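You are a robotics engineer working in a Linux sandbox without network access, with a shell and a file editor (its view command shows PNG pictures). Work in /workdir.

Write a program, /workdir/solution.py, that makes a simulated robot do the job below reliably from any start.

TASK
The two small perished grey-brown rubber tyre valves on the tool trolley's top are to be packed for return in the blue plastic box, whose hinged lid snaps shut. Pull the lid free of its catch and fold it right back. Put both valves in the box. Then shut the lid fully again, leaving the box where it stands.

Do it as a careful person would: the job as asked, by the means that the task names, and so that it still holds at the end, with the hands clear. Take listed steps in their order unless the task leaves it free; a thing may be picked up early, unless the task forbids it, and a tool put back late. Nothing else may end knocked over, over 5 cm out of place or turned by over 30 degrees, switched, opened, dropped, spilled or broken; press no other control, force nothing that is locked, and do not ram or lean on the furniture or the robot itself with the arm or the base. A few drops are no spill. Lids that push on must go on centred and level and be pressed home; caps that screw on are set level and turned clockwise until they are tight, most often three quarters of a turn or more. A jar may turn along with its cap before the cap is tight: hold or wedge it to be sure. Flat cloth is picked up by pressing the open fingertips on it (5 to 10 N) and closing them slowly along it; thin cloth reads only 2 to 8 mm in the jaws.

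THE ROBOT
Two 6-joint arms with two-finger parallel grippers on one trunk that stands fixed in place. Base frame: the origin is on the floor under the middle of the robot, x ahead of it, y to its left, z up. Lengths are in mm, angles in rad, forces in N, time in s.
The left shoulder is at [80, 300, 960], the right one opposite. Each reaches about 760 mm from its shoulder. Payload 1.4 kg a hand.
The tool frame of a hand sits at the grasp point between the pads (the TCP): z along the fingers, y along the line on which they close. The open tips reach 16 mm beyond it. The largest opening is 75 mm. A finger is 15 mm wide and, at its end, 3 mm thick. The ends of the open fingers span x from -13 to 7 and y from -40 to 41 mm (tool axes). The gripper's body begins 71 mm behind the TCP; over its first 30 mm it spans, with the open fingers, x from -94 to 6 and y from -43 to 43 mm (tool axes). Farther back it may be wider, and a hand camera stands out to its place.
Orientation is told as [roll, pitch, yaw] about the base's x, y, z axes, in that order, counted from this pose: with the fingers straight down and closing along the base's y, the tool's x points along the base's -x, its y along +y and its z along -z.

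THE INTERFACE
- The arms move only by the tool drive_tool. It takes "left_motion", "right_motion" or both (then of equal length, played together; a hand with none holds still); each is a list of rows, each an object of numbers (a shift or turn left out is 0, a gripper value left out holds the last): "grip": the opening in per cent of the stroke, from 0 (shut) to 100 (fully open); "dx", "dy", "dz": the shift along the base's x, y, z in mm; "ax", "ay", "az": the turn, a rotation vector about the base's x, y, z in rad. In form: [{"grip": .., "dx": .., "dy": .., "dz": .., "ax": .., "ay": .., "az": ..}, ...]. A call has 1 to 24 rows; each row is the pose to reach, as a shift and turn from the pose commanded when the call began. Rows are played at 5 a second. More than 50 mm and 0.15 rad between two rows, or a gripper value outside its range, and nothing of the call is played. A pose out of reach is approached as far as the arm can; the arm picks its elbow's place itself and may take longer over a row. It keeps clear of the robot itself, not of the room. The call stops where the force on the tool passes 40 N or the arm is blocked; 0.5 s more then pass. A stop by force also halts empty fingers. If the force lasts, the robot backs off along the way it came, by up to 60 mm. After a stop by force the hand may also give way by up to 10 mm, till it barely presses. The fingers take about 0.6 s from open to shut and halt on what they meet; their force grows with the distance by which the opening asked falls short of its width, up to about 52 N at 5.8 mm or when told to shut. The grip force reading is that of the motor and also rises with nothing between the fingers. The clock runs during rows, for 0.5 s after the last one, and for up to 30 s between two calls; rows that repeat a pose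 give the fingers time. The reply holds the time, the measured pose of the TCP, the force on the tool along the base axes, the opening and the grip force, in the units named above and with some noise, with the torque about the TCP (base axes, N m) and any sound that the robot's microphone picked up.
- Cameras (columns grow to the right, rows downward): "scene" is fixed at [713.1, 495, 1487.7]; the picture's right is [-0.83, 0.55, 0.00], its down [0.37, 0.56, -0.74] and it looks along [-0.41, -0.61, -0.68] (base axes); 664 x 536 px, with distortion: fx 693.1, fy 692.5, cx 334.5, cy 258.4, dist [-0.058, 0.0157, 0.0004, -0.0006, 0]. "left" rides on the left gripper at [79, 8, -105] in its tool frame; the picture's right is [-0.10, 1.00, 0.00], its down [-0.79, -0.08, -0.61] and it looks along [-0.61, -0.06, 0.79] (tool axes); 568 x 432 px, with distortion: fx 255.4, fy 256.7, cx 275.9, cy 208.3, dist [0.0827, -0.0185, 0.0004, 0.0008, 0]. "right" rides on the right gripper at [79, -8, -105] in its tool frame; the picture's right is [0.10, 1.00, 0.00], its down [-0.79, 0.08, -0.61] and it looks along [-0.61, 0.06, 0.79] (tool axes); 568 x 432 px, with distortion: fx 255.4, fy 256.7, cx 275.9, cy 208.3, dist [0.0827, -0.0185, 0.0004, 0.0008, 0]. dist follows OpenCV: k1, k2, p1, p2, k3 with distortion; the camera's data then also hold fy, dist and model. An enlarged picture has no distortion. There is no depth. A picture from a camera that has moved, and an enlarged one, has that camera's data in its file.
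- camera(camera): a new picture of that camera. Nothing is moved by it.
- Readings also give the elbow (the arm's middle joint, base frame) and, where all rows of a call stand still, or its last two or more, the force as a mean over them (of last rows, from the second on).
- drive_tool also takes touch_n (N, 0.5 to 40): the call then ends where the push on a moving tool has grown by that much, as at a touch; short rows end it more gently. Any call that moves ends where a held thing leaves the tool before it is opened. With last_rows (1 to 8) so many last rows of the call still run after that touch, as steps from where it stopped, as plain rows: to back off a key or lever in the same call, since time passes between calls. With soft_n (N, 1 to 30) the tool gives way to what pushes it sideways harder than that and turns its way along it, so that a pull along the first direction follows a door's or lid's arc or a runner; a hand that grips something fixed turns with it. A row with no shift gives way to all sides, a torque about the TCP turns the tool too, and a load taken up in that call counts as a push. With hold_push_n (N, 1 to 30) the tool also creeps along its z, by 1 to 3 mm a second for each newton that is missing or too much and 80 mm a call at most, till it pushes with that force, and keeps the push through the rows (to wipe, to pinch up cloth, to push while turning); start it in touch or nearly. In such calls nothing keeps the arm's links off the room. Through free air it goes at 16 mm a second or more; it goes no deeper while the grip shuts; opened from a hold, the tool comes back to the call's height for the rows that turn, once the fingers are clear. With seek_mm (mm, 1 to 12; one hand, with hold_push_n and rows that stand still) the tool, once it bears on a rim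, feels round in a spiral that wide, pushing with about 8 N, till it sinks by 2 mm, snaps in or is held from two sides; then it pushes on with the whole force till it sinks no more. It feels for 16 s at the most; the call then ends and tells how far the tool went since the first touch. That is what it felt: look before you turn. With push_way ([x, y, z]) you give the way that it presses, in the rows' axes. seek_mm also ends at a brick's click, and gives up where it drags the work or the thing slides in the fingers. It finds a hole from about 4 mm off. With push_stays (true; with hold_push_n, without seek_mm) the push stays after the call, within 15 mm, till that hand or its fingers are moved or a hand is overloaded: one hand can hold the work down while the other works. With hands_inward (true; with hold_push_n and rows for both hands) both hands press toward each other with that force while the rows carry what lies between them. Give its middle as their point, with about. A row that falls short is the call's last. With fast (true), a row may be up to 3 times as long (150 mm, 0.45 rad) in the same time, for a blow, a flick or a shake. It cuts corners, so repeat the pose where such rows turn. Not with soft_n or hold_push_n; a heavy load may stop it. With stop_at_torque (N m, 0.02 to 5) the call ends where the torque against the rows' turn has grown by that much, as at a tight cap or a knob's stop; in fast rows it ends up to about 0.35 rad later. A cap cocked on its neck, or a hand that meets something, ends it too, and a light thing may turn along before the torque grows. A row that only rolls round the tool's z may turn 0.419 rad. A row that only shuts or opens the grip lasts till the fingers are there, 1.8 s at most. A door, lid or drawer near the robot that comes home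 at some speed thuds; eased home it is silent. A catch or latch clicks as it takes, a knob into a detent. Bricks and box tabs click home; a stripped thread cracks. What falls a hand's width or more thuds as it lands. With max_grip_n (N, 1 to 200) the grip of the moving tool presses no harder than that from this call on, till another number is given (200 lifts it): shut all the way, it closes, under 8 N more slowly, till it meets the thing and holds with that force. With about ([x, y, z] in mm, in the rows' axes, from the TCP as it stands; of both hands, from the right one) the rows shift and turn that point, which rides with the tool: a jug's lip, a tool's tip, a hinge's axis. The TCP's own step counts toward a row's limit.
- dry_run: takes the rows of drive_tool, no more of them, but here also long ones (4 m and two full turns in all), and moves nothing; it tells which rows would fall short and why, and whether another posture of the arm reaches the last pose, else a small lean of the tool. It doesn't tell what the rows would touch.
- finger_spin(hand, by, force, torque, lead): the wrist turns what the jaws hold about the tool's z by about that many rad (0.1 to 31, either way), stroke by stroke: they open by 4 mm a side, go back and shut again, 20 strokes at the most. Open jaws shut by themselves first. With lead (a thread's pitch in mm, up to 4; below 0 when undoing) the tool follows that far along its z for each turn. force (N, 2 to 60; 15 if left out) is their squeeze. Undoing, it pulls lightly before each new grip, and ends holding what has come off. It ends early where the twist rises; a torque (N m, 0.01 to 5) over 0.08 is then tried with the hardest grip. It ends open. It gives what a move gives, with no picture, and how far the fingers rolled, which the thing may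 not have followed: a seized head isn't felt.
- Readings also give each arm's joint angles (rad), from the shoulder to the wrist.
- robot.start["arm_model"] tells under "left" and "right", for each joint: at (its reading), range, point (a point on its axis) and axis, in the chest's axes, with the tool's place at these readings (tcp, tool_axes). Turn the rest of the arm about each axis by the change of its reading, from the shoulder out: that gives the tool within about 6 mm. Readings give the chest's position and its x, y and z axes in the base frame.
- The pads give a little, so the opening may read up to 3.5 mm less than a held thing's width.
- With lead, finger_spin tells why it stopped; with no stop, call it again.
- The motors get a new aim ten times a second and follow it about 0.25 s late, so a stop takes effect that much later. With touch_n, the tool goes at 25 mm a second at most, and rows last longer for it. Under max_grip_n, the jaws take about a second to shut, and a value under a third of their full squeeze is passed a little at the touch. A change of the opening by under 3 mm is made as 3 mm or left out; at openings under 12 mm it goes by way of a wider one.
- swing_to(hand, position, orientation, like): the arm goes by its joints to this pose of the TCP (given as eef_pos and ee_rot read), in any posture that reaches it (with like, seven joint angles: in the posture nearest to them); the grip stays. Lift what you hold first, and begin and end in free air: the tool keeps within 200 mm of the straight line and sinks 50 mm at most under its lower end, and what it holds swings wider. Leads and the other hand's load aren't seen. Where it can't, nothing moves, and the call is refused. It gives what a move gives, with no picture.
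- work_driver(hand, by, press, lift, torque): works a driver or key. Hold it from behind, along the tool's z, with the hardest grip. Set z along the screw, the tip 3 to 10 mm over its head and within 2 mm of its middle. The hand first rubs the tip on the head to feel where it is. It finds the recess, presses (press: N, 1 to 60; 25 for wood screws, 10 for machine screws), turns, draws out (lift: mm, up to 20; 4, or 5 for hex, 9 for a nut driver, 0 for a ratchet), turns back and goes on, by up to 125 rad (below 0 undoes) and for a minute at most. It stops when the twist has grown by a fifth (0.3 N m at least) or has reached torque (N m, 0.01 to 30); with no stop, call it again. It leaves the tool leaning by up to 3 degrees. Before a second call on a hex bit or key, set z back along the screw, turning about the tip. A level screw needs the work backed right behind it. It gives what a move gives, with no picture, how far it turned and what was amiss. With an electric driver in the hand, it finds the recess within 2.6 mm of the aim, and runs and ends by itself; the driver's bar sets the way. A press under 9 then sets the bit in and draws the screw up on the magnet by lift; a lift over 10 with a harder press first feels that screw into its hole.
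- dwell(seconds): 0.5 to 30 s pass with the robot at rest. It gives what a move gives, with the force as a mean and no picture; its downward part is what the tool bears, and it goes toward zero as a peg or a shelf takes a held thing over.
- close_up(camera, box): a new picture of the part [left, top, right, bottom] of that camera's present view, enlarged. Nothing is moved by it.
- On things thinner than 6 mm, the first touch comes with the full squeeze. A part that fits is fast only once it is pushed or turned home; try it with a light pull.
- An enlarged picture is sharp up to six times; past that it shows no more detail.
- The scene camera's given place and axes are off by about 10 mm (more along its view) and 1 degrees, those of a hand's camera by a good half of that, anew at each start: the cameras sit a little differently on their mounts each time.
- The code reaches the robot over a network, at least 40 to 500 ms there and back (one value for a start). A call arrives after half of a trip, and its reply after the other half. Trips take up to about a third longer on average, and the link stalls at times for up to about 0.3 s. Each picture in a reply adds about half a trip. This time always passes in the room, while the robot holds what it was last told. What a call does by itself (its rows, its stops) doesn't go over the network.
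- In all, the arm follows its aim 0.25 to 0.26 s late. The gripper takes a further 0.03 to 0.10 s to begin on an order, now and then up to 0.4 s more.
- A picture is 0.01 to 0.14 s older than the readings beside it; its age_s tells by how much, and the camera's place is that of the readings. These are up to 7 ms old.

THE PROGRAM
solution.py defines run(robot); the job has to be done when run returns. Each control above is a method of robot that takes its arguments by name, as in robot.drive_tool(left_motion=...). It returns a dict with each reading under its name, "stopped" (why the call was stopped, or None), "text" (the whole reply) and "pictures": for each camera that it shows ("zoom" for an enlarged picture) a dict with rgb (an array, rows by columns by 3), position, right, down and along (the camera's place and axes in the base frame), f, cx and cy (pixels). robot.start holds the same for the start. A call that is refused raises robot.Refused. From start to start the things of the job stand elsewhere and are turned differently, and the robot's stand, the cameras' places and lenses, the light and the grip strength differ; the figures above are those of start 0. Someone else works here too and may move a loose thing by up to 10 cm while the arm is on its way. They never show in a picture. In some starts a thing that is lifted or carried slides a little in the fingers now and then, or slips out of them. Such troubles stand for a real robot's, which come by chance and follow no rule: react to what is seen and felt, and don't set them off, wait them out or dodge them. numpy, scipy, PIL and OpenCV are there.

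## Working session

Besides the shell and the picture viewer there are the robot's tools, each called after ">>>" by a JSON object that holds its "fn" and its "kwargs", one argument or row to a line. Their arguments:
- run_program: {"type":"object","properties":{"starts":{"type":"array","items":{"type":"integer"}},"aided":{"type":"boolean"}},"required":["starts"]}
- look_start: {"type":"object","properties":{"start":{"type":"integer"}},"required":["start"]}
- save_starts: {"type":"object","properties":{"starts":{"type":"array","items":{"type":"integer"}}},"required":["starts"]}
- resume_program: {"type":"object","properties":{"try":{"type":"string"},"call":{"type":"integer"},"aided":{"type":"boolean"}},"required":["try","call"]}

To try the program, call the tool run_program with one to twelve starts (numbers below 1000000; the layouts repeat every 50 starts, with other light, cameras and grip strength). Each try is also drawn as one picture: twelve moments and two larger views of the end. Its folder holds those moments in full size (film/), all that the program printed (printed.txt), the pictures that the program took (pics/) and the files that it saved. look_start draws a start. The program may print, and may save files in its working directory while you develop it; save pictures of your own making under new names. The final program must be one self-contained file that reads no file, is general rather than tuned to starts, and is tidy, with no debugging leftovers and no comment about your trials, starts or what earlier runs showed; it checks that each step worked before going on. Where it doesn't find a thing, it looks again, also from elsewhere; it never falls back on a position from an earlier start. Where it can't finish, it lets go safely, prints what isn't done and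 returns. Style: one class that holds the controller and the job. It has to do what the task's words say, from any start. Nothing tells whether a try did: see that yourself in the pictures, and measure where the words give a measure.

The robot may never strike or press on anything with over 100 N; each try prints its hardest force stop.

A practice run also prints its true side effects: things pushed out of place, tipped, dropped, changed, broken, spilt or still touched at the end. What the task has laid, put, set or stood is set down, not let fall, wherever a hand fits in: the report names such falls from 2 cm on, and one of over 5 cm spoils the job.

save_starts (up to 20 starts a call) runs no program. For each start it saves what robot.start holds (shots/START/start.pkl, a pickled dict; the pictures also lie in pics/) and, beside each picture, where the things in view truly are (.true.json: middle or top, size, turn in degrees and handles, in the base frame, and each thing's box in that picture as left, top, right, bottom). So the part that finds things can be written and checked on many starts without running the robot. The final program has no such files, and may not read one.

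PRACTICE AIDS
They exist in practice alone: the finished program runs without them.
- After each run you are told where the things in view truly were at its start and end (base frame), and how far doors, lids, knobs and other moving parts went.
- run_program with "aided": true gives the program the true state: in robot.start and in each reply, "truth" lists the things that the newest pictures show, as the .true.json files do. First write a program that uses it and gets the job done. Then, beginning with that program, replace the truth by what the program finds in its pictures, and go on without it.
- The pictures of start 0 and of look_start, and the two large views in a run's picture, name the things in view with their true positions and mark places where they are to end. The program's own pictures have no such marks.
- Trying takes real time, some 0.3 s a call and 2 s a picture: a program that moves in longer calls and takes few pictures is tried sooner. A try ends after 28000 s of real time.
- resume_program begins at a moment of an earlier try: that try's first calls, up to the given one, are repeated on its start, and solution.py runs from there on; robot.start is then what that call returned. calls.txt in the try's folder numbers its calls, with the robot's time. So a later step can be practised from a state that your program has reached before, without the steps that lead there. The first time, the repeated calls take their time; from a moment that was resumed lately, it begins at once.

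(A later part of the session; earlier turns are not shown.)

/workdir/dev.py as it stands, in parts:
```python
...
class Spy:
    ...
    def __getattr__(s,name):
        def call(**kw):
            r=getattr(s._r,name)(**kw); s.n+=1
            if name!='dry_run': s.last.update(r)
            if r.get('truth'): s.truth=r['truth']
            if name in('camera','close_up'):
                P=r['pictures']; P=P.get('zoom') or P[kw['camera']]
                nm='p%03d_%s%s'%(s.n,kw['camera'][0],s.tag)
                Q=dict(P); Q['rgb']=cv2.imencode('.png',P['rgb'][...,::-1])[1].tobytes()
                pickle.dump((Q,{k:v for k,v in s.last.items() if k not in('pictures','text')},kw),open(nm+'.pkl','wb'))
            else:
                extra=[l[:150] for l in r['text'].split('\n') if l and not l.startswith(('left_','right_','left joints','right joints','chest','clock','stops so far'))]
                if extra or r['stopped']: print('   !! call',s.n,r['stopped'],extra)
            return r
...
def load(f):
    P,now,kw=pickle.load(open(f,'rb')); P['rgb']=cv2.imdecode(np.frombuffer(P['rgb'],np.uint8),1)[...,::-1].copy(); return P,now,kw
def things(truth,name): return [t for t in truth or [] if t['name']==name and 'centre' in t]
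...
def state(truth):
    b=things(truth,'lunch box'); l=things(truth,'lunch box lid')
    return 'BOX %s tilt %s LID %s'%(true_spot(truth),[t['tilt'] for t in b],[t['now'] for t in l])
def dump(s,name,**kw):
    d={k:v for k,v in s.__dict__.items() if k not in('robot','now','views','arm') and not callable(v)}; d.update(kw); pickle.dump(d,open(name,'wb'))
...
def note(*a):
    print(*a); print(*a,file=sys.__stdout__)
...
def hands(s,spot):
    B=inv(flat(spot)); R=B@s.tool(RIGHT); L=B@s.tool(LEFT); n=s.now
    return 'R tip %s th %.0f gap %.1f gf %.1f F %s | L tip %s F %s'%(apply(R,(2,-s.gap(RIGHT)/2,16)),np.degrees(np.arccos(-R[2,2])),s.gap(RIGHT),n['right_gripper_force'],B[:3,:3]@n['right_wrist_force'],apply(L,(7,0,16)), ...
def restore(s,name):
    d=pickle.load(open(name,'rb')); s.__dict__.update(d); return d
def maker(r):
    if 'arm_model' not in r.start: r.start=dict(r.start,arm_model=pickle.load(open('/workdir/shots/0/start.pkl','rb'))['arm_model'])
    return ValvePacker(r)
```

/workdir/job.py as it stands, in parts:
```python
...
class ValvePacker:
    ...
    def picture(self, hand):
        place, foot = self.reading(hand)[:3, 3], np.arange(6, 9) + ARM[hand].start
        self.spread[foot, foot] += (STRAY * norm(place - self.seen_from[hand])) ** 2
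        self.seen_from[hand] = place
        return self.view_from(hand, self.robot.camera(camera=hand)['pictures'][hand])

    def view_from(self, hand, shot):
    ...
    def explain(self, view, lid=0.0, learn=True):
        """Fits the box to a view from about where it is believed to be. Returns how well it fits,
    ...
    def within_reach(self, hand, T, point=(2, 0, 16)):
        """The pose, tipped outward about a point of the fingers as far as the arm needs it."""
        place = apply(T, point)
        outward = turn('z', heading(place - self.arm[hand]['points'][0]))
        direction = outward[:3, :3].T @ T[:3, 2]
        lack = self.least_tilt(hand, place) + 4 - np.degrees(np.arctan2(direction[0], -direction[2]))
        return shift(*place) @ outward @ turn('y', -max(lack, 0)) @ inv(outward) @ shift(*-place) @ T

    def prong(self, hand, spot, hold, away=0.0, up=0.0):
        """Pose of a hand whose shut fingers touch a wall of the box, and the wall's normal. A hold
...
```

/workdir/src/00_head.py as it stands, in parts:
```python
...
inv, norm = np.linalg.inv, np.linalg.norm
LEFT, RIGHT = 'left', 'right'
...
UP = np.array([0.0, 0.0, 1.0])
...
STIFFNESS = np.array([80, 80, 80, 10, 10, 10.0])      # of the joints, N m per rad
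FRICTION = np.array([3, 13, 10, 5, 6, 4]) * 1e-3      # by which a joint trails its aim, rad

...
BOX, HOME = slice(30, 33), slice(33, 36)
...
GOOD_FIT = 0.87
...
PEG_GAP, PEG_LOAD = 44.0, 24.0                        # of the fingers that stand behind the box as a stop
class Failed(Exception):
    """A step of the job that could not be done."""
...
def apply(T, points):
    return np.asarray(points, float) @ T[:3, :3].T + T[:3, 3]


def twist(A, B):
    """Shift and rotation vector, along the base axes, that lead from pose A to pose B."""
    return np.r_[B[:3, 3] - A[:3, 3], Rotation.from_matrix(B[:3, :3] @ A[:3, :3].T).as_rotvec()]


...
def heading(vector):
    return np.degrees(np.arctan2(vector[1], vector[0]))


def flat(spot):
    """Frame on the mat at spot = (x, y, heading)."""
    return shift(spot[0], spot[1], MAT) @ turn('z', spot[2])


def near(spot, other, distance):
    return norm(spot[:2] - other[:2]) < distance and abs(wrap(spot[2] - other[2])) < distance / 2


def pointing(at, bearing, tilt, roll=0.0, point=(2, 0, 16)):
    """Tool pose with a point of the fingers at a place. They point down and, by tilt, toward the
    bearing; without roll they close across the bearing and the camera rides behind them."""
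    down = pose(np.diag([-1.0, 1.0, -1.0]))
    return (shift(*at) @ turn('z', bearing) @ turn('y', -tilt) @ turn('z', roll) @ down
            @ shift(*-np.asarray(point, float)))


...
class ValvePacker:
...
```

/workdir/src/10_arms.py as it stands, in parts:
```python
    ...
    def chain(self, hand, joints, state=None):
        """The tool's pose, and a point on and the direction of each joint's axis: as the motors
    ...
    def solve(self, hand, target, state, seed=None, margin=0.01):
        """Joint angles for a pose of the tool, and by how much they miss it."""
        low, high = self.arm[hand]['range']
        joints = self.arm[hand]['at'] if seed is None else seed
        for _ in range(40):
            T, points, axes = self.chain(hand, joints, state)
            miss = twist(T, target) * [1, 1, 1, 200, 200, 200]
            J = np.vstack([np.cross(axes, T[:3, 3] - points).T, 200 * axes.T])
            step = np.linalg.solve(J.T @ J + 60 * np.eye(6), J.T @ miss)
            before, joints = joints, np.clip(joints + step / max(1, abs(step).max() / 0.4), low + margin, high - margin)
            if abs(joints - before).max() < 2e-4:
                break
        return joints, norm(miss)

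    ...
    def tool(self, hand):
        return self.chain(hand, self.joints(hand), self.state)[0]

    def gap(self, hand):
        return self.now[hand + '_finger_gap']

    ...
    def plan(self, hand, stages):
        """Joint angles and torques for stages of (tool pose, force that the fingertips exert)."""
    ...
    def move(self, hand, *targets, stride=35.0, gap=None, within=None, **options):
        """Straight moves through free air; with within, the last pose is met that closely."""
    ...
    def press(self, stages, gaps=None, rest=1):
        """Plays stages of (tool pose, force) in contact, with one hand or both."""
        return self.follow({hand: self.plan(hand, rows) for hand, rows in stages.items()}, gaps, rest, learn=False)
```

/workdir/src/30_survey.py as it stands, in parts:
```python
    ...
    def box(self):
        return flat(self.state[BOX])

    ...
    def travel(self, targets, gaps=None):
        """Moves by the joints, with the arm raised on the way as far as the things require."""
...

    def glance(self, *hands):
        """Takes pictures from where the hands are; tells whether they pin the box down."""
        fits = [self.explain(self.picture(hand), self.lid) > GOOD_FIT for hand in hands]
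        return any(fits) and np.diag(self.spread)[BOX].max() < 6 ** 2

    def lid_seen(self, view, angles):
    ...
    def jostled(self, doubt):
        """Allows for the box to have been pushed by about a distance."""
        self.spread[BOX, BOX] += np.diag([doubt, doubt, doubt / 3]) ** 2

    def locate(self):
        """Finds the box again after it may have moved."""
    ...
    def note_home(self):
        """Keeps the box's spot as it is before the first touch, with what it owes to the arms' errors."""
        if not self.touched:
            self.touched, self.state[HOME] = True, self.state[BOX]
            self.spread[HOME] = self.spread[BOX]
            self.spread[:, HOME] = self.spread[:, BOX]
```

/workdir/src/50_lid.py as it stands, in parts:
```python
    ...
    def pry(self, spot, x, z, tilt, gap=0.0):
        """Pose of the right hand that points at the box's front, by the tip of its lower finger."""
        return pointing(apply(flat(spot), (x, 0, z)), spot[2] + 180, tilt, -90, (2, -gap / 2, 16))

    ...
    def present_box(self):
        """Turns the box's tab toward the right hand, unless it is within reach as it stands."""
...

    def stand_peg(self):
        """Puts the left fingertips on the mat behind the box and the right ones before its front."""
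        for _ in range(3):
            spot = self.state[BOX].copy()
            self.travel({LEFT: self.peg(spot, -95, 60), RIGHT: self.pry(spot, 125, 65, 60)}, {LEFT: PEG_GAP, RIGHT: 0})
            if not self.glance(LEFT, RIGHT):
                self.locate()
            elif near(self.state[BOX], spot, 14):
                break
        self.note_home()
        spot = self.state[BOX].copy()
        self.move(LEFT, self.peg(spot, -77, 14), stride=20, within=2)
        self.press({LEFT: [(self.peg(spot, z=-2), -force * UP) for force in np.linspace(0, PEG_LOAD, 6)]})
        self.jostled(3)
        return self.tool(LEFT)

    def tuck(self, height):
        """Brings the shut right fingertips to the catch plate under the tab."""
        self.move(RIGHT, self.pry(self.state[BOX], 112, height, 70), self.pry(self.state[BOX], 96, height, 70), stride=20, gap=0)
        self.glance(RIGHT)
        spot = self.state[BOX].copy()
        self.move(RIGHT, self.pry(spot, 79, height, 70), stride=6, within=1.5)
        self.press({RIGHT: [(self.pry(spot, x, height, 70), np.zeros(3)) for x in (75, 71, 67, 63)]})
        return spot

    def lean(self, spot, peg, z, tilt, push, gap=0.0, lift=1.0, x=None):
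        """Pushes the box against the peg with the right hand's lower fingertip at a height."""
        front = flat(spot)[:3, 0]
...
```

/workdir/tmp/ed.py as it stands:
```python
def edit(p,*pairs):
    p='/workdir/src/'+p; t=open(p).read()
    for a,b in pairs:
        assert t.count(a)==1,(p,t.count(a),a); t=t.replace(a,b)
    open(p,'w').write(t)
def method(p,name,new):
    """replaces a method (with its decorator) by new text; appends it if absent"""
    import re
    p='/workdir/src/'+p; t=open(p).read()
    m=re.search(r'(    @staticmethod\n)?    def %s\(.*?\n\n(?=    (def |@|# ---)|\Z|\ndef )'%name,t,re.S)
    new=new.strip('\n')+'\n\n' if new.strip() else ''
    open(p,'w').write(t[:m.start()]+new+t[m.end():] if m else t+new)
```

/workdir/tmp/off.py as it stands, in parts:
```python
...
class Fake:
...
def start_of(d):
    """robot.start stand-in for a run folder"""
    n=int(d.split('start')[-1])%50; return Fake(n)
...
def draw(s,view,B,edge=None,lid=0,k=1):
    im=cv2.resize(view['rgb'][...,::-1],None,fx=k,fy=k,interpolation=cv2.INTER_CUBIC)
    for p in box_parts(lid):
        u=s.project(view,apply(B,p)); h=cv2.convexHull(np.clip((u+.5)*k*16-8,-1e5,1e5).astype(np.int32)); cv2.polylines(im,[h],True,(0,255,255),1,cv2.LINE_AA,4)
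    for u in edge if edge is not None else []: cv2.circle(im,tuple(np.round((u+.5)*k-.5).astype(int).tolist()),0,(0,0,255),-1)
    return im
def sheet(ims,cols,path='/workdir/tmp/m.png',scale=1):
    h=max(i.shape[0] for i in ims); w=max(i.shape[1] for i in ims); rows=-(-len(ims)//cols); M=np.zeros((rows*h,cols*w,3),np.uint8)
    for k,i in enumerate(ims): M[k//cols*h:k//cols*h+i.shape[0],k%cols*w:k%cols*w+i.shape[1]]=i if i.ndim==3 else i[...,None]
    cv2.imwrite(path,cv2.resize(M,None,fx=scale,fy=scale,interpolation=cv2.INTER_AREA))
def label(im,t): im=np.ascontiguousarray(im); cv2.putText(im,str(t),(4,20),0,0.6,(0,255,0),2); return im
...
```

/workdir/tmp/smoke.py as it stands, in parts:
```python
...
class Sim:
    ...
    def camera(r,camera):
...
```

```bash
cd /workdir/runs; for n in 57 75 78; do echo == $n; cut -c1-200 043_start$n/log.txt; done
```

```text
== 57
seat [-2.8 -2.2 10.8] [-3.7  1.  -7.7]
[29 t55] survey[] ->  | est err [7.3 0.5 1.3] sd [6.4 6.4 1.1] | BOX [475. 206. -12.] tilt [0] LID [-0.0]
[29 t55] work_spot[] -> [ 510.  210. -108.] | est err [7.3 0.5 1.3] sd [6.4 6.4 1.1] | BOX [475. 206. -12.] tilt [0] LID [-0.0]
[35 t75] locate[] ->  | est err [ 7.5 -0.1  1.1] sd [6.4 6.3 0.8] | BOX [475. 206. -12.] tilt [0] LID [-0.0]
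[43 t96] locate[] ->  | est err [8.4 0.4 1. ] sd [6.1 6.1 0.7] | BOX [501. 217. -57.] tilt [0] LID [-0.0]
[43 t96] slide[(90, 0), '.'] ->  | est err [8.4 0.4 1. ] sd [6.1 6.1 0.7] | BOX [501. 217. -57.] tilt [0] LID [-0.0]
[49 t109] locate[] ->  | est err [ 8.1 -0.4  0.7] sd [6.1 6.1 0.6] | BOX [501. 217. -57.] tilt [0] LID [-0.0]
[54 t122] slide[(180, 0), '.'] ->  | est err [11.1 -2.6  0.5] sd [5.8 5.8 0.6] | BOX [496. 209. -90.] tilt [0] LID [-0.0]
[60 t134] slide[(180, 0), '.'] ->  | est err [13.4 -2.8  1. ] sd [5.3 5.3 0.6] | BOX [ 498.  213. -102.] tilt [0] LID [-0.0]
   !! call 64 stopped in row 21 (left hand): the force on the tool passed its limit at 93 N (the readings are from after the stop); the commanded pose is now the measured one ['stopped in row 21 (left
[66 t144] slide[(180, 0), '.'] ->  | est err [12.  -2.4  1.4] sd [5.  4.9 0.6] | BOX [ 498.  215. -105.] tilt [0] LID [-0.0]
[66 t144] present_box[] ->  | est err [12.  -2.4  1.4] sd [5.  4.9 0.6] | BOX [ 498.  215. -105.] tilt [0] LID [-0.0]
[74 t159] stand_peg[] ->  | est err [11.1  1.8  1.3] sd [5.8 5.7 1.1] | BOX [ 498.  211. -104.] tilt [0] LID [-0.0]
[81 t169] tuck[36] -> [509.5 213.8 256.8] | est err [10.5 -1.2  0.8] sd [5.8 5.3 0.8] | BOX [ 499.  215. -104.] tilt [0] LID [-0.0]
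R tip [66.2 -0.7 31.1] th 69 gap 0.0 gf 46.0 F [ 7.  -6.3  4.6] | L tip [-77.4  -0.   -6.3] F [-1.5  1.8 26.5]
82 (36, 70, 3) R tip [62.4 -6.  32.1] th 70 gap 0.0 gf 45.9 F [-1.5  1.8 -2.4] | L tip [-78.    1.4  -4.3] F [-0.6  1.9 23.2] BOX [ 500.  218. -104.] tilt [0] LID [-0.0]
83 (36, 70, 6) R tip [54.8 -4.2 43. ] th 71 gap 0.0 gf 45.7 F [ 1.7 -0.6 -2.2] | L tip [-76.4  -0.3  -6.3] F [-2.6  1.3 27.6] BOX [ 501.  227. -104.] tilt [0] LID [0.0]
84 (45, 74.4, 8) R tip [48.7 -3.1 60.7] th 76 gap 0.0 gf 46.0 F [ 5.5 -2.4  2. ] | L tip [-77.4   0.4  -5.7] F [-0.8 -1.2 25.8] BOX [ 503.  228. -103.] tilt [8] LID [-0.0]
85 (54, 78.8, 8) R tip [46.8 -2.1 68.1] th 81 gap 0.0 gf 46.1 F [11.7 -3.4  2.7] | L tip [-76.7   0.4  -5. ] F [-5.2  2.5 23.9] BOX [ 503.  228. -103.] tilt [11] LID [-0.0]
86 (63, 83.2, 8) R tip [44.  -0.7 78.6] th 85 gap 0.0 gf 46.3 F [10.3 -2.3  2.2] | L tip [-77.1   0.5  -5.9] F [-2.4 -1.2 26.6] BOX [ 503.  227. -103.] tilt [15] LID [-0.0]
88 (63, 83, 12, 0) R tip [41.1 -0.6 85.5] th 85 gap 0.0 gf 46.4 F [13.2 -2.4  3.6] | L tip [-76.3   0.3  -5. ] F [-6.2  2.4 23.3] BOX [ 504.  227. -102.] tilt [18] LID [-0.0]
89 (63, 83, 12, 20) R tip [43.  -0.5 71.9] th 85 gap 20.0 gf 0.0 F [14.1  0.9  0.3] | L tip [-76.8   0.3  -5.1] F [-6.   3.1 23.6] BOX [ 504.  228. -102.] tilt [16] LID [4.3]
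open at 12 20
== 75
seat [ 4.3  0.7 -4.5] [ 0.3 -3.5 -1.8]
[29 t50] survey[] ->  | est err [0.8 3.1 0.8] sd [6.3 6.4 1.4] | BOX [ 461.  170. -110.] tilt [0] LID [-0.0]
[29 t50] present_box[] ->  | est err [0.8 3.1 0.8] sd [6.3 6.4 1.4] | BOX [ 461.  170. -110.] tilt [0] LID [-0.0]
[35 t66] locate[] ->  | est err [1.2 3.5 0.7] sd [6.3 6.2 0.7] | BOX [ 461.  170. -110.] tilt [0] LID [-0.0]
[41 t81] locate[] ->  | est err [1.2 3.8 0.8] sd [6.3 6.2 0.6] | BOX [ 461.  170. -110.] tilt [0] LID [-0.0]
[47 t95] locate[] ->  | est err [1.2 3.9 0.7] sd [6.3 6.2 0.6] | BOX [ 461.  170. -110.] tilt [0] LID [-0.0]
   !! call 52 stopped in row 5 (left hand): the force on the tool passed its limit at 43 N (the readings are from after the stop); the commanded pose is now the measured one ['stopped in row 5 (left h
[52 t104] stand_peg[] ->  | est err [1.2 3.9 0.7] sd [6.9 6.9 1.2] | BOX [ 461.  170. -110.] tilt [0] LID [-0.0]
[56 t114] tuck[36] -> [463.3 176.1 250.4] | est err [2.3 6.1 0.4] sd [6.8 6.4 0.8] | BOX [ 461.  170. -110.] tilt [0] LID [-0.0]
R tip [67.8  0.5 29.7] th 69 gap 0.0 gf 40.6 F [ 6.  -1.7  2.7] | L tip [-41.6 -37.3  76. ] F [ 0.3 -1.6  4.1]
57 (36, 70, 3) R tip [67.6 -0.8 32.1] th 70 gap 0.0 gf 40.7 F [ 0.6  2.7 -1.9] | L tip [-43.1 -37.9  71.4] F [-1.   0.8 27.7] BOX [ 461.  170. -110.] tilt [0] LID [-0.0]
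58 (36, 70, 6) R tip [67.4 -1.  32.3] th 70 gap 0.0 gf 39.8 F [ 3.9  0.6 -0.6] | L tip [-42.7 -37.9  70.5] F [ 0.1 -2.7 30. ] BOX [ 461.  170. -110.] tilt [0] LID [-0.0]
59 (45, 74.4, 8) R tip [63.9  0.3 52.1] th 76 gap 0.0 gf 40.1 F [4.8 1.5 0. ] | L tip [-47.7 -38.7  70.7] F [-4.7 -0.6 27.9] BOX [ 463.  172. -109.] tilt [4] LID [-0.0]
60 (54, 78.8, 8) R tip [57.9  0.  66.1] th 81 gap 0.0 gf 40.3 F [ 4.7 -0.3  1.3] | L tip [-54.3 -39.3  66.7] F [-4.3 -5.  29.6] BOX [ 464.  175. -109.] tilt [10] LID [-0.0]
61 (63, 83.2, 8) R tip [51.5  0.5 77.8] th 85 gap 0.0 gf 40.3 F [ 6.3 -1.5  3. ] | L tip [-60.3 -39.4  67.3] F [-7.6 -1.1 28.6] BOX [ 465.  177. -109.] tilt [16] LID [-0.0]
63 (63, 83, 12, 0) R tip [42.9  0.9 88.5] th 87 gap 0.0 gf 40.3 F [ 9.9 -1.6  3.3] | L tip [-66.2 -39.8  62.2] F [-8.3 -2.7 31. ] BOX [ 466.  181. -109.] tilt [21] LID [-0.0]
64 (63, 83, 12, 20) R tip [ 21.1   6.5 124.8] th 93 gap 19.7 gf 0.1 F [ 2.2 -0.1  1. ] | L tip [-65.9 -51.5   4.2] F [-4.   0.   3.9] BOX [467. 184. -96.] tilt [68] LID [-0.0]
66 (63, 83, 22, 20) R tip [ -7.6   6.8 138.4] th 94 gap 19.7 gf 0.1 F [7.7 0.5 3.5] | L tip [-57.7 -54.1   4.6] F [-2.9 -5.7  0.2] BOX [470. 185. -85.] tilt [73] LID [-0.0]
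68 (63, 83, 22, 27) R tip [-37.6   1.6 148. ] th 95 gap 26.4 gf 0.1 F [ 6.  -1.   4.1] | L tip [-55.  -53.5   3.8] F [-2.  -5.8  1.6] BOX [476. 194. -79.] tilt [83] LID [-0.0]
== 78
seat [ 9.3 -3.3 -6.8] [1.9 2.3 0.5]
[29 t52] survey[] ->  | est err [ 2.1 -0.7  0.9] sd [6.7 6.7 0.9] | BOX [525. 117. -85.] tilt [0] LID [-0.0]
[29 t52] work_spot[] -> [ 530.  120. -108.] | est err [ 2.1 -0.7  0.9] sd [6.7 6.7 0.9] | BOX [525. 117. -85.] tilt [0] LID [-0.0]
[35 t65] locate[] ->  | est err [ 2.3 -1.   0.8] sd [6.6 6.6 0.7] | BOX [525. 117. -85.] tilt [0] LID [-0.0]
[42 t82] locate[] ->  | est err [ 3.6 -0.5  0.5] sd [6.  5.9 0.7] | BOX [521. 121. -99.] tilt [0] LID [-0.0]
[42 t82] slide[(180, 0), '.'] ->  | est err [ 3.6 -0.5  0.5] sd [6.  5.9 0.7] | BOX [521. 121. -99.] tilt [0] LID [-0.0]
[48 t93] slide[(180, 0), '.'] ->  | est err [17.7 -3.  -0.1] sd [5.5 5.4 0.7] | BOX [ 521.  120. -103.] tilt [0] LID [-0.0]
[48 t93] work_spot[] -> [ 520.  120. -108.] | est err [17.7 -3.  -0.1] sd [5.5 5.4 0.7] | BOX [ 521.  120. -103.] tilt [0] LID [-0.0]
[54 t104] locate[] ->  | est err [18.2 -3.2 -0.3] sd [5.5 5.4 0.6] | BOX [ 521.  120. -103.] tilt [0] LID [-0.0]
[58 t113] slide[(180, 1), '.'] ->  | est err [ 5.6  0.1 -0.1] sd [5.1 5.1 0.6] | BOX [ 509.  127. -102.] tilt [0] LID [-0.0]
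[58 t113] present_box[] ->  | est err [ 5.6  0.1 -0.1] sd [5.1 5.1 0.6] | BOX [ 509.  127. -102.] tilt [0] LID [-0.0]
[65 t126] stand_peg[] ->  | est err [ 5.5 -0.8 -0.3] sd [5.9 5.9 1.1] | BOX [ 509.  127. -102.] tilt [0] LID [-0.0]
[70 t133] tuck[36] -> [514.9 129.6 257.6] | est err [ 4.9 -0.4 -0.4] sd [5.7 5.3 0.7] | BOX [ 510.  130. -102.] tilt [0] LID [-0.0]
R tip [66.3  0.8 33.7] th 70 gap 0.0 gf 40.8 F [ 4.2 -3.6  2.7] | L tip [-73.3  -2.7  -6.6] F [-0.1  0.3 23.8]
71 (36, 70, 3) R tip [62.2 -0.5 38. ] th 70 gap 0.0 gf 40.3 F [-1.4  3.4 -2.2] | L tip [-72.5  -4.5  -7.9] F [-2.4  4.5 23.6] BOX [ 511.  134. -102.] tilt [0] LID [-0.0]
72 (36, 70, 6) R tip [55.1 -1.2 40.6] th 70 gap 0.0 gf 40.2 F [ 3.8 -2.8  1.2] | L tip [-72.3  -3.3  -7.1] F [-1.2  1.7 23.5] BOX [ 512.  141. -101.] tilt [0] LID [0.0]
73 (45, 74.4, 8) R tip [52.5  1.1 52.7] th 75 gap 0.0 gf 41.2 F [ 7.7 -0.9  0.6] | L tip [-72.   -3.7  -7.5] F [-2.3  2.7 22.5] BOX [ 514.  140. -100.] tilt [5] LID [-0.0]
74 (54, 78.8, 8) R tip [49.7  2.3 65.9] th 80 gap 0.0 gf 40.7 F [ 7.  -0.2  1.4] | L tip [-72.4  -2.6  -6.7] F [-3.   1.1 22.1] BOX [ 514.  140. -100.] tilt [10] LID [-0.0]
75 (63, 83.2, 8) R tip [46.7  2.3 78.2] th 85 gap 0.0 gf 40.8 F [ 8.7 -1.   3.7] | L tip [-72.5  -2.7  -6.4] F [-2.4 -0.2 21.5] BOX [ 514.  139. -100.] tilt [16] LID [-0.0]
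77 (63, 83, 12, 0) R tip [46.   2.2 76.9] th 85 gap 0.0 gf 40.0 F [14.4 -1.8  2.5] | L tip [-71.4  -2.4  -6.1] F [-3.4 -1.4 21.6] BOX [ 514.  139. -100.] tilt [15] LID [-0.0]
78 (63, 83, 12, 20) R tip [46.3  2.7 68.1] th 84 gap 19.5 gf 0.0 F [12.5  0.3 -2.4] | L tip [-72.   -4.4  -7.7] F [-5.5  3.8 22.8] BOX [ 514.  139. -100.] tilt [18] LID [0.0]
80 (63, 83, 22, 20) R tip [43.8  2.6 68.8] th 84 gap 19.5 gf 0.0 F [18.8  2.   0.5] | L tip [-70.2  -3.9  -6.9] F [-8.5  1.8 21.5] BOX [515. 140. -99.] tilt [19] LID [0.0]
82 (63, 83, 22, 27) R tip [43.2  2.8 68.9] th 84 gap 25.5 gf 0.2 F [19.9  2.3 -2.5] | L tip [-71.1  -3.9  -6.5] F [-8.7  2.3 20.8] BOX [516. 141. -99.] tilt [21] LID [0.1]
```

```bash
cd /workdir/runs; sed -n '60,66p' 043_start57/calls.txt | cut -c1-330; echo; sed -n '48,53p' 043_start75/calls.txt | cut -c1-330; cd ../tmp; cat > g1.py <<'E'
from off import *
d=sys.argv[1]; s=ValvePacker(start_of(d)); restore(s,d+'/'+sys.argv[2]); ims=[]
for n in sys.argv[3:]:
    f=glob.glob(d+'/p%03d_*.pkl'%int(n))[0]; P,now,kw=load(f); s.now.update(now); v=s.view_from(kw['camera'],P); s.spread+=np.diag(np.isin(np.arange(36),[6,7,8,21,22,23])*25.)
    lid=([t['now'] for t in things(now['truth'],'lunch box lid')]+[0])[0]
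    q=s.explain(v,lid,learn=False); im=draw(s,v,v.get('box',s.box()),v.get('edge'),lid=lid); im[v['hidden']]=im[v['hidden']]*.7+(0,30,0); ims.append(label(im,'%s q%.2f c%.2f chi%.0f'%(n,q,v['close'],v.get('chi',0))))
sheet(ims,4,scale=.8)
E
ls ../runs/043_start75/p0[3-6]* | xargs -n1 basename | tr '\n' ' '; python g1.py ../runs/043_start75 s0.pkl 31 32 49 50 
```

```text
60 135.3 s camera
61 137.8 s drive_tool
62 138.3 s camera
63 139.0 s camera
64 144.5 s drive_tool
65 144.9 s camera
66 145.7 s camera

48 99.7 s drive_tool
49 100.9 s drive_tool
50 102.1 s drive_tool
51 103.3 s drive_tool
52 104.9 s drive_tool
53 110.3 s drive_tool
p031_l.pkl p032_r.pkl p035_l.pkl p037_l.pkl p038_r.pkl p041_l.pkl p043_l.pkl p044_r.pkl p047_l.pkl p054_r.pkl p062_r.pkl p065_r.pkl p067_r.pkl p069_r.pkl Traceback (most recent call last):
  File "/workdir/tmp/g1.py", line 4, in <module>
    f=glob.glob(d+'/p%03d_*.pkl'%int(n))[0]; P,now,kw=load(f); s.now.update(now); v=s.view_from(kw['camera'],P); s.spread+=np.diag(np.isin(np.arange(36),[6,7,8,21,22,23])*25.)
      ~~~~~~~~~~~~~~~~~~~~~~~~~~~~~~~~~~^^^
IndexError: list index out of range
```

```bash
cd /workdir/tmp; python g1.py ../runs/043_start75 s0.pkl 31 32 47 54; cp m.png m0.png;  python g1.py ../runs/043_start78 s1.pkl 60 61 67 76; cp m.png m1.png; ls ../runs/043_start78/p0[5-8]* | xargs -n1 basename | tr '\n' ' '; python -c "
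import cv2,numpy as np
cv2.imwrite('m.png',np.vstack([cv2.imread('m0.png'),cv2.imread('m1.png')]))"
```

```text
p050_l.pkl p051_r.pkl p054_l.pkl p057_l.pkl p058_r.pkl p060_l.pkl p061_r.pkl p067_r.pkl p076_r.pkl p079_r.pkl p081_r.pkl p083_r.pkl 
```

View /workdir/tmp/m.png

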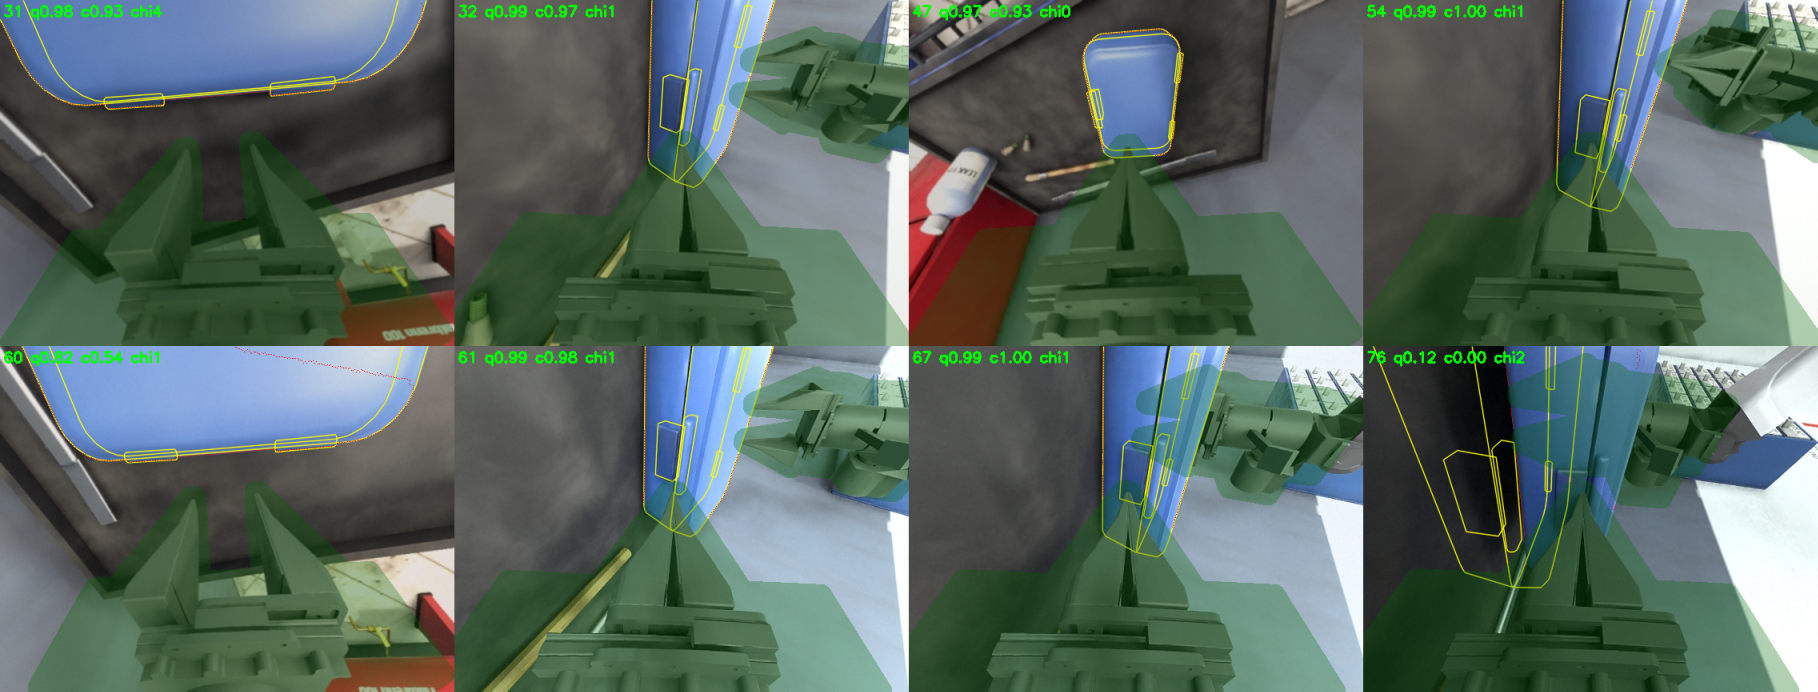

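```bash
cd /workdir/tmp; ls ../runs/043_start57/film | tr '\n' ' '; grep -h "call 64" ../runs/043_start57/log.txt | cut -c1-500; cat > g2.py <<'E'
from off import *
ims=[]
for a in sys.argv[1:]:
    d,n=a.split(':'); f=glob.glob('../runs/%s/p%03d_*.pkl'%(d,int(n)))[0]; P,now,kw=load(f); im=P['rgb'][...,::-1]
    if os.environ.get('CROP'): im=cv2.resize(im[30:250,170:420],None,fx=1.7,fy=1.7,interpolation=cv2.INTER_CUBIC)
    else: im=cv2.resize(im,None,fx=.75,fy=.75,interpolation=cv2.INTER_AREA)
    ims.append(label(im,a[-8:]))
sheet(ims,4)
E
CROP=1 python g2.py 043_start78:{76,79,81,83} 043_start57:{87,90}; cp m.png m0.png; python g2.py 043_start57:{62,63,65,66};  python -c "
import cv2,numpy as np
a,b=cv2.imread('m0.png'),cv2.imread('m.png'); w=min(a.shape[1],b.shape[1]); cv2.imwrite('m.png',np.vstack([a[:,:w],b[:,:w]]))"; python - <<'E'
from off import *
for n in (62,65):
    P,now,kw=load(glob.glob('../runs/043_start57/p%03d_*.pkl'%n)[0]); print({k:np.round(v,2).tolist() for k,v in now.items() if k.startswith('left_') and 'j' in k or k in('left_eef_pos','left_ee_rot','left_wrist_force')})
print(np.round(Fake(7).start['arm_model']['left']['range'],2).tolist())
E
```

```text
00_0s.png 01_14s.png 02_27s.png 03_45s.png 04_68s.png 05_80s.png 06_101s.png 07_120s.png 08_134s.png 09_153s.png 10_171s.png 11_182s.png    !! call 64 stopped in row 21 (left hand): the force on the tool passed its limit at 93 N (the readings are from after the stop); the commanded pose is now the measured one ['stopped in row 21 (left hand): the force on the tool passed its limit at 93 N (the readings are from after the stop); the commanded pose is now the me']
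{'left_eef_pos': [565.2, 327.6, 895.3], 'left_ee_rot': [-0.24, -0.29, -0.24], 'left_wrist_force': [-10.0, -2.2, -3.3], 'left_joint angles': [-0.13, 1.1, 0.0, 0.48, 1.37, 1.24, -0.38]}
{'left_eef_pos': [538.9, 315.5, 794.3], 'left_ee_rot': [-0.3, -0.13, -0.35], 'left_wrist_force': [-5.3, -0.5, 1.6], 'left_joint angles': [-0.1, 1.23, 0.0, 0.64, 1.28, 1.24, -0.48]}
[[-2.58, 3.02], [-1.54, 2.06], [0.0, 0.0], [0.03, 3.05], [-1.54, 1.54], [0.03, 3.11], [-2.06, 2.06]]
```

View /workdir/tmp/m.png

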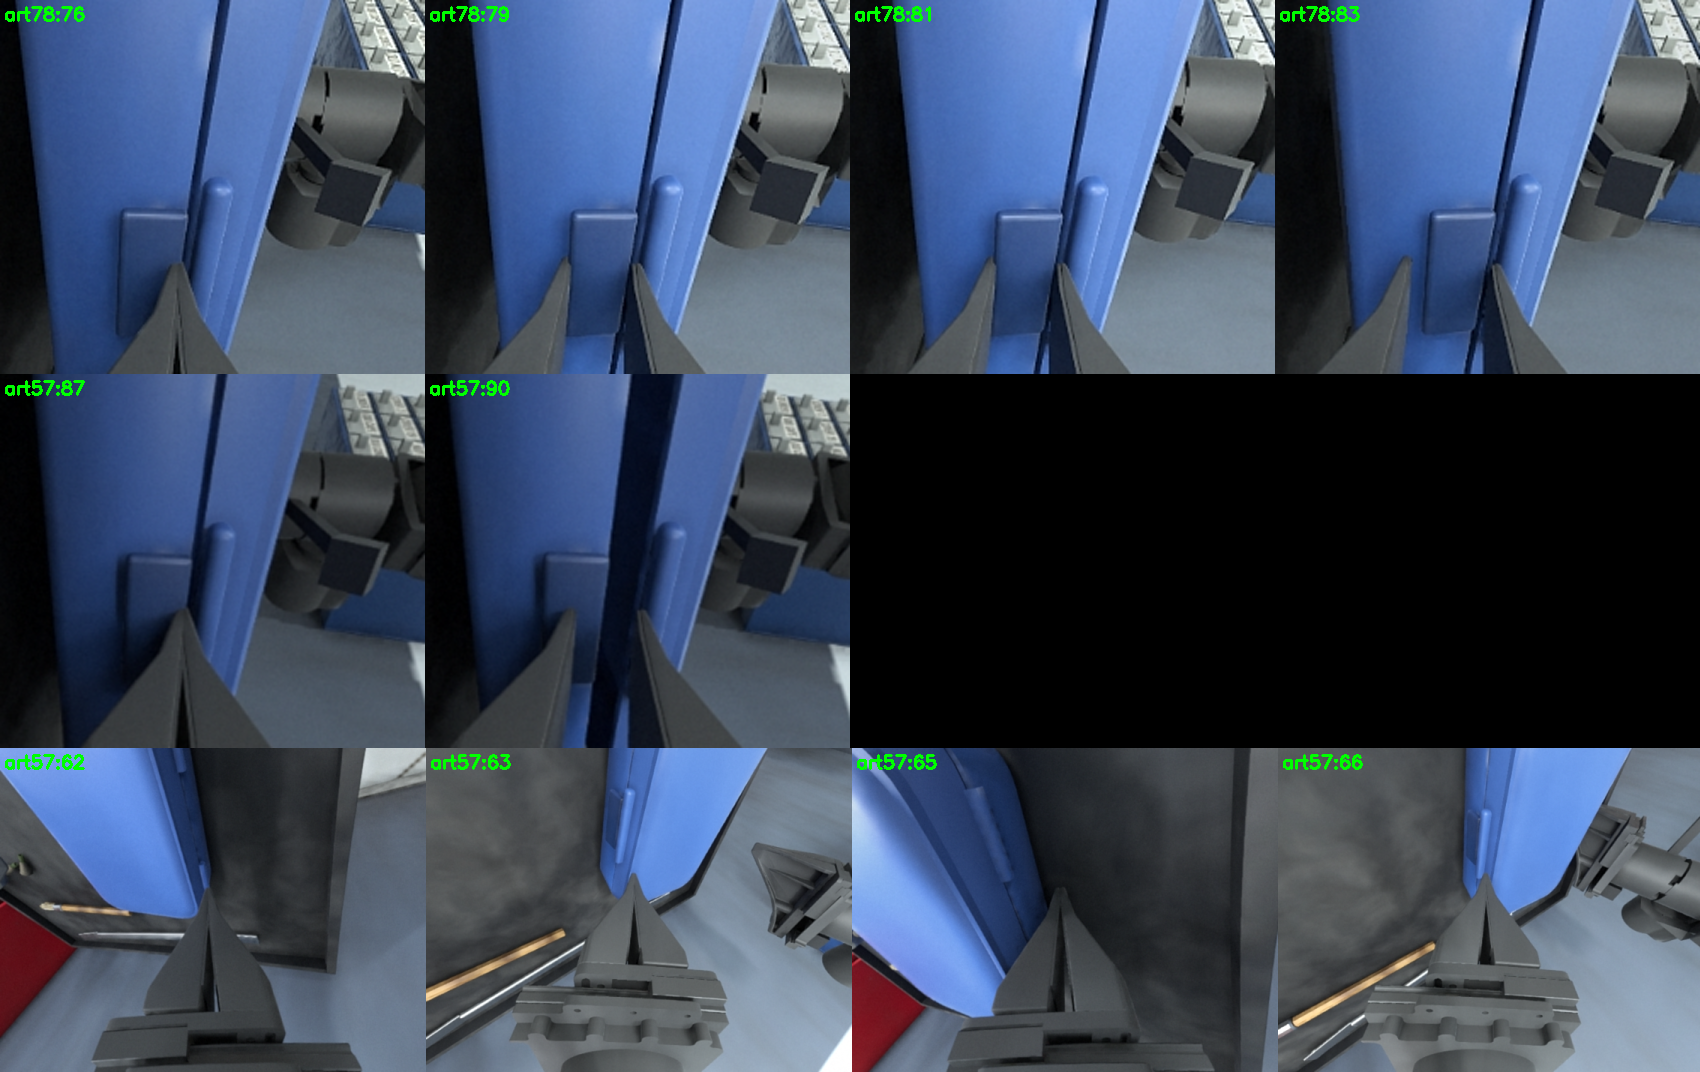

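```bash
cd /workdir/tmp; cat > g3.py <<'E'
from off import *
d='../runs/043_start57'; s=ValvePacker(start_of(d)); restore(s,d+'/s1.pkl'); P,now,kw=load(d+'/p062_l.pkl'); s.now.update(now)
route=[np.array([511.4,210.2,-101]),np.array([510.7,210,-104.5]),np.array([510,210,-108.])]; hold=(180,0)
def stage(hand, spot, force=0.0, away=0.0, up=0.0):
    T, normal = s.prong(hand, spot, hold, away, up); return T, -force * normal
hand=LEFT
rows=[stage(hand, route[0], 0, *at) for at in ((22, 30), (22, 0), (14, 0), (7, 0))]+ [stage(hand, route[0], force) for force in (0, 1.5, 3, SQUEEZE)]+ [stage(hand, spot, SQUEEZE) for spot in route + route[-1:] * 2]+ [stage(hand, route[-1], force) for force in (3, 1.5, 0)]+ [stage(hand, route[-1], 0, *at) for at in ((10, 0), (22, 0), (22, 30), (22, 60))]
np.set_printoptions(precision=2)
for (T,f),(q,t) in zip(rows,s.plan(hand,rows)): print(T[:3,3].round(),q,s.chain(hand,q)[0][:3,3].round(),'%.1f'%norm(twist(T,s.chain(hand,q,s.state)[0])[:3]))
print(s.state[:15]); a=s.arm[LEFT]; print(a['points'],a['at'])
for e in (0.03,.1,.2,.3,.4,.5,.7): q=a['at'].copy(); q[2]=e; P=s.chain(LEFT,q)[1]; print(e,round(norm(P[3]-P[1])),end='; ')
E
python g3.py
```

```text
[530. 309. 863.] [-0.13  0.97  0.85  1.15  1.23 -0.37] [550. 323. 865.] 0.0
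[532. 309. 833.] [-0.12  1.18  0.59  1.31  1.25 -0.37] [551. 322. 831.] 0.0
[531. 301. 833.] [-0.11  1.17  0.62  1.29  1.25 -0.35] [550. 314. 831.] 0.0
[529. 294. 833.] [-0.09  1.16  0.64  1.28  1.24 -0.34] [549. 307. 831.] 0.0
[528. 287. 833.] [-0.08  1.15  0.66  1.27  1.24 -0.32] [548. 299. 831.] 0.0
[528. 287. 833.] [-0.08  1.15  0.66  1.27  1.24 -0.32] [548. 299. 831.] 0.0
[528. 287. 833.] [-0.08  1.15  0.66  1.27  1.24 -0.32] [548. 299. 831.] 0.0
[528. 287. 833.] [-0.08  1.15  0.66  1.27  1.24 -0.32] [548. 299. 831.] 0.0
[528. 287. 833.] [-0.08  1.15  0.66  1.27  1.24 -0.32] [548. 299. 831.] 0.0
[532. 286. 833.] [-0.07  1.17  0.6   1.3   1.25 -0.38] [552. 298. 832.] 0.0
[535. 284. 833.] [-0.06  1.2   0.54  1.33  1.25 -0.43] [555. 296. 832.] 0.0
[535. 284. 833.] [-0.06  1.2   0.54  1.33  1.25 -0.43] [555. 296. 832.] 0.0
[535. 284. 833.] [-0.06  1.2   0.54  1.33  1.25 -0.43] [555. 296. 832.] 0.0
[535. 284. 833.] [-0.06  1.2   0.54  1.33  1.25 -0.43] [555. 296. 832.] 0.0
[535. 284. 833.] [-0.06  1.2   0.54  1.33  1.25 -0.43] [555. 296. 832.] 0.0
[535. 284. 833.] [-0.06  1.2   0.54  1.33  1.25 -0.43] [555. 296. 832.] 0.0
[538. 294. 833.] [-0.08  1.24  0.47  1.36  1.25 -0.45] [558. 306. 832.] 0.0
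[542. 305. 833.] [-0.1   1.31  0.32  1.44  1.26 -0.47] [562. 318. 832.] 0.0
[541. 306. 863.] [-0.11  1.02  0.75  1.2   1.25 -0.48] [561. 319. 866.] 0.0
[541. 306. 893.] [-0.11  1.05  0.58  1.34  1.25 -0.48] [560. 319. 896.] 0.0
[  0.23   0.32   0.29   7.27  -0.65   2.29 -20.18  -9.7    1.64  -3.19  -2.06  11.02  -0.01  -0.06  -0.19]
[[  60.1  300.3  919.2]
 [  80.1  300.4  960.1]
 [ 198.5  300.9 1196. ]
 [ 440.6  302.  1125.2]
 [ 480.2  302.2 1051.2]
 [ 440.7  301.8 1015.9]] [-0.    0.47  1.63  1.04  1.57 -0.  ]
0.03 513; 0.1 515; 0.2 516; 0.3 516; 0.4 515; 0.5 512; 0.7 503; 
```

```bash
cd /workdir/tmp; python - <<'E'
from ed import *
edit('00_head.py',("FRICTION = np.array","BENT = np.array([-4, -4, 0.6, -4, 0.35, -4]), np.array([4, 4, 4, 4, 2.8, 4])    # keeps the arms off singular postures\nFRICTION = np.array"))
edit('10_arms.py',("        low, high = self.arm[hand]['range']\n","        low, high = self.arm[hand]['range']\n        if state is not None:\n            low, high = np.maximum(low, BENT[0]), np.minimum(high, BENT[1])\n"))
method('30_survey.py','glance','''
    def glance(self, *hands):
        """Takes pictures from where the hands are; tells whether the box is seen about where it should be."""
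        return any([self.explain(self.picture(hand), self.lid) > GOOD_FIT for hand in hands])
''')
method('50_lid.py','stand_peg','''
    def stand_peg(self):
        """Puts the left fingertips on the mat behind the box and the right ones before its front."""
        for _ in range(3):
            spot = self.state[BOX].copy()
            self.travel({LEFT: self.peg(spot, -97, 60), RIGHT: self.pry(spot, 125, 65, 60)}, {LEFT: PEG_GAP, RIGHT: 0})
            if not self.glance(LEFT, RIGHT):
                self.locate()
            elif near(self.state[BOX], spot, 14):
                break
        else:
            raise Failed('the hands could not be placed at the box')
        self.note_home()
        spot = self.state[BOX].copy()
        if not self.move(LEFT, self.peg(spot, -79, 14), stride=20, within=2):
            raise Failed('the left hand was stopped behind the box')
        self.press({LEFT: [(self.peg(spot, -75, -2), -force * UP) for force in np.linspace(0, PEG_LOAD, 6)]})
        self.jostled(3)
        return self.tool(LEFT)
''')
method('50_lid.py','tuck','''
    def tuck(self, height):
        """Brings the shut right fingertips to the catch plate and slides them up under the tab."""
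        self.move(RIGHT, self.pry(self.state[BOX], 112, height, 72), self.pry(self.state[BOX], 96, height, 72), stride=20, gap=0)
        self.glance(RIGHT)
        spot = self.state[BOX].copy()
        self.move(RIGHT, self.pry(spot, 78, height, 72), stride=6, within=1.5)
        way = (74, height), (70, height + 1), (67, 40), (64, 44), (61, 47)
        self.press({RIGHT: [(self.pry(spot, x, z, 72), np.zeros(3)) for x, z in way]})
        return spot
''')
method('50_lid.py','lean','''
    def lower_tip(self, spot):
        return apply(inv(flat(spot)) @ self.tool(RIGHT), (2, -self.gap(RIGHT) / 2, 16))

    def lean(self, spot, peg, z, tilt, push, gap=0.0):
        """Pushes the box against the peg with the right hand's lower fingertip at a height."""
        front, (x, _, height) = flat(spot)[:3, 0], self.lower_tip(spot)
        force = -push * (front + UP * (height - 41) / 143)
        return self.press({RIGHT: [(self.pry(spot, x, z, tilt, gap), force)],
                           LEFT: [(peg, 0.4 * push * front - PEG_LOAD * UP)]}, {RIGHT: gap}, rest=2)

    def lift_peg(self, spot, peg):
        here = apply(inv(flat(spot)) @ peg, (7, 0, 16))
        self.press({LEFT: [(peg, -force * UP) for force in (12, 0)]
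                    + [(self.peg(spot, here[0] - back, up), np.zeros(3)) for back, up in ((4, 14), (12, 40), (20, 70), (28, 100))]})

    def thumb(self, hand, height):
        """Pose of a hand whose shut fingers point down at the lid, near its front."""
        place = apply(self.box(), (48, 0, height))
        return self.within_reach(hand, pointing(place, heading(place - self.arm[hand]['points'][0]), 0))
''')
E
cd ..; python - <<'E'
t=open('dev.py').read()
t=t.replace("            else:\n                extra=","            else:\n                if name=='drive_tool': pickle.dump((s.n,kw,{k:v for k,v in r.items() if k not in('pictures','truth')}),open('drives.pkl','ab'))\n                extra=")
t=t.replace("print('   !! call',s.n,r['stopped'],extra)","print('   !! call',s.n,extra or r['stopped'])")
open('dev.py','w').write(t)
E
python build.py; cat > solution.py <<'E'
import sys; sys.path.insert(0,'/workdir')
from dev import *
lid=lambda r:things(r.truth,'lunch box lid')[0]['now']
def cycle(s,r,z,th,H,G=14):
    peg=s.stand_peg(); spot=s.tuck(36); print('tucked',hands(s,spot))
    def L(*a,**k): s.lean(spot,peg,*a,**k); print(r.n,a,hands(s,spot),state(r.truth))
    L(44,74,3); L((44+z)/2,(74+th)/2,6)
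    for h in list(np.arange(9,H-2,6))+[H,H]: L(z,th,h)
    r.camera(camera='right'); L(z,th,H,G); r.camera(camera='right'); a=lid(r); note('z',z,'th',th,'H',H,'lid',a)
    L(z-4,th-2,H/2,G); L(40,74,5,G); L(36,72,0,G)
    s.move(RIGHT,s.pry(spot,90,36,72,G),s.pry(spot,125,65,60),stride=15); s.lift_peg(spot,peg); s.jostled(12); s.glance(RIGHT)
    if lid(r)>1:
        s.travel({LEFT:s.thumb(LEFT,115)},{LEFT:0}); s.move(LEFT,s.thumb(LEFT,84),stride=15)
        for F in range(4,37,3):
            s.press({LEFT:[(s.thumb(LEFT,76),-F*UP)]}); print('press',F,s.now['left_wrist_force'],apply(inv(s.box())@s.tool(LEFT),(2,0,16)),lid(r))
            if lid(r)<.5: note('shut at',F,s.now['left_wrist_force']); break
        s.move(LEFT,s.thumb(LEFT,130))
    return a>1
@logged
def run(r):
    s=maker(r); d=restore(s,'/workdir/runs/043_start78/s1.pkl'); s.tilts={}
    for a in((42,80,26),(53,83,26),(42,80,19),(53,83,19)):
        s.present_box(); cycle(s,r,*a)
E
python -c "
import pickle;print(pickle.load(open('runs/043_start78/s1.pkl','rb'))['call'])"
```

```text
58
```

>>> {"fn": "resume_program", "kwargs": {
  "try": "043_start78",
  "call": 58,
  "aided": true
}}

```text
start 78: the program ran to its end; ended at 285 s after 118 calls; force stops 0; side effects: lunch box was pushed out of place; picture: runs/044_start78/film.png
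truly, at the start (base frame, mm): lunch box lid middle [525.0, 114.0, 837.0], turned to -0.0 degrees (shut 0.0, open 105.0); perished snap-in valve middle [473.0, -150.0, 779.0], turned -133.0 degrees; perished snap-in valve middle [473.0, -199.0, 779.0], turned -172.0 degrees; leak finder bottle middle [470.0, -295.0, 865.0], turned -110.0 degrees; lunch box middle [525.0, 117.0, 791.0], turned 5.0 degrees; paste brush middle [593.0, -123.0, 778.0], turned -98.0 degrees; sockets drawer middle [438.0, -5.0, 676.0], slid to 0.0 (shut 0.0, open 349.0); spanners drawer middle [438.0, -5.0, 601.0], slid to 0.0 (shut 0.0, open 349.0); long tyre lever middle [690.0, -5.0, 777.0], turned -88.0 degrees
truly, at the end (base frame, mm): lunch box lid middle [522.0, 199.0, 837.0], turned to -0.0 degrees (shut 0.0, open 105.0); perished snap-in valve middle [473.0, -150.0, 779.0], turned -133.0 degrees; perished snap-in valve middle [473.0, -199.0, 779.0], turned -172.0 degrees; lunch box middle [522.0, 202.0, 791.0], turned -4.0 degrees; sockets drawer middle [438.0, -5.0, 676.0], slid to 0.0 (shut 0.0, open 349.0); long tyre lever middle [690.0, -5.0, 777.0], turned -88.0 degrees; paste brush middle [593.0, -123.0, 778.0], turned -98.0 degrees; fitting trolley middle [523.0, -5.0, 395.0], turned -90.0 degrees; leak finder bottle middle [470.0, -295.0, 865.0], turned -110.0 degrees; found parts drawer middle [712.0, 574.0, 1081.0], slid to 0.0 (shut 0.0, open 120.0); green air seal drawer middle [712.0, 574.0, 1147.0], slid to -0.0 (shut 0.0, open 120.0)
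truly, parts that move: lunch box lid turns from 0 (shut) to 105 (open) degrees: -0 at the start, -0 to 0.1 on the way, -0 at the end; sockets drawer slides from 0 (shut) to 349 (open) mm: 0 at the start, 0 to 0 on the way, 0 at the end; spanners drawer slides from 0 (shut) to 349 (open) mm: 0 at the start, 0 to 0 on the way, 0 at the end; valves drawer slides from 0 (shut) to 349 (open) mm: 0 at the start, 0 to 0 on the way, 0 at the end; found parts drawer slides from 0 (shut) to 120 (open) mm: 0 at the start, 0 to 0 on the way, 0 at the end; green air seal drawer slides from 0 (shut) to 120 (open) mm: -0 at the start, -0 to -0 on the way, -0 at the end
z 42 th 80 H 26 lid -0.0
z 53 th 83 H 26 lid -0.0
z 42 th 80 H 19 lid 0.1
z 53 th 83 H 19 lid 0.0
```

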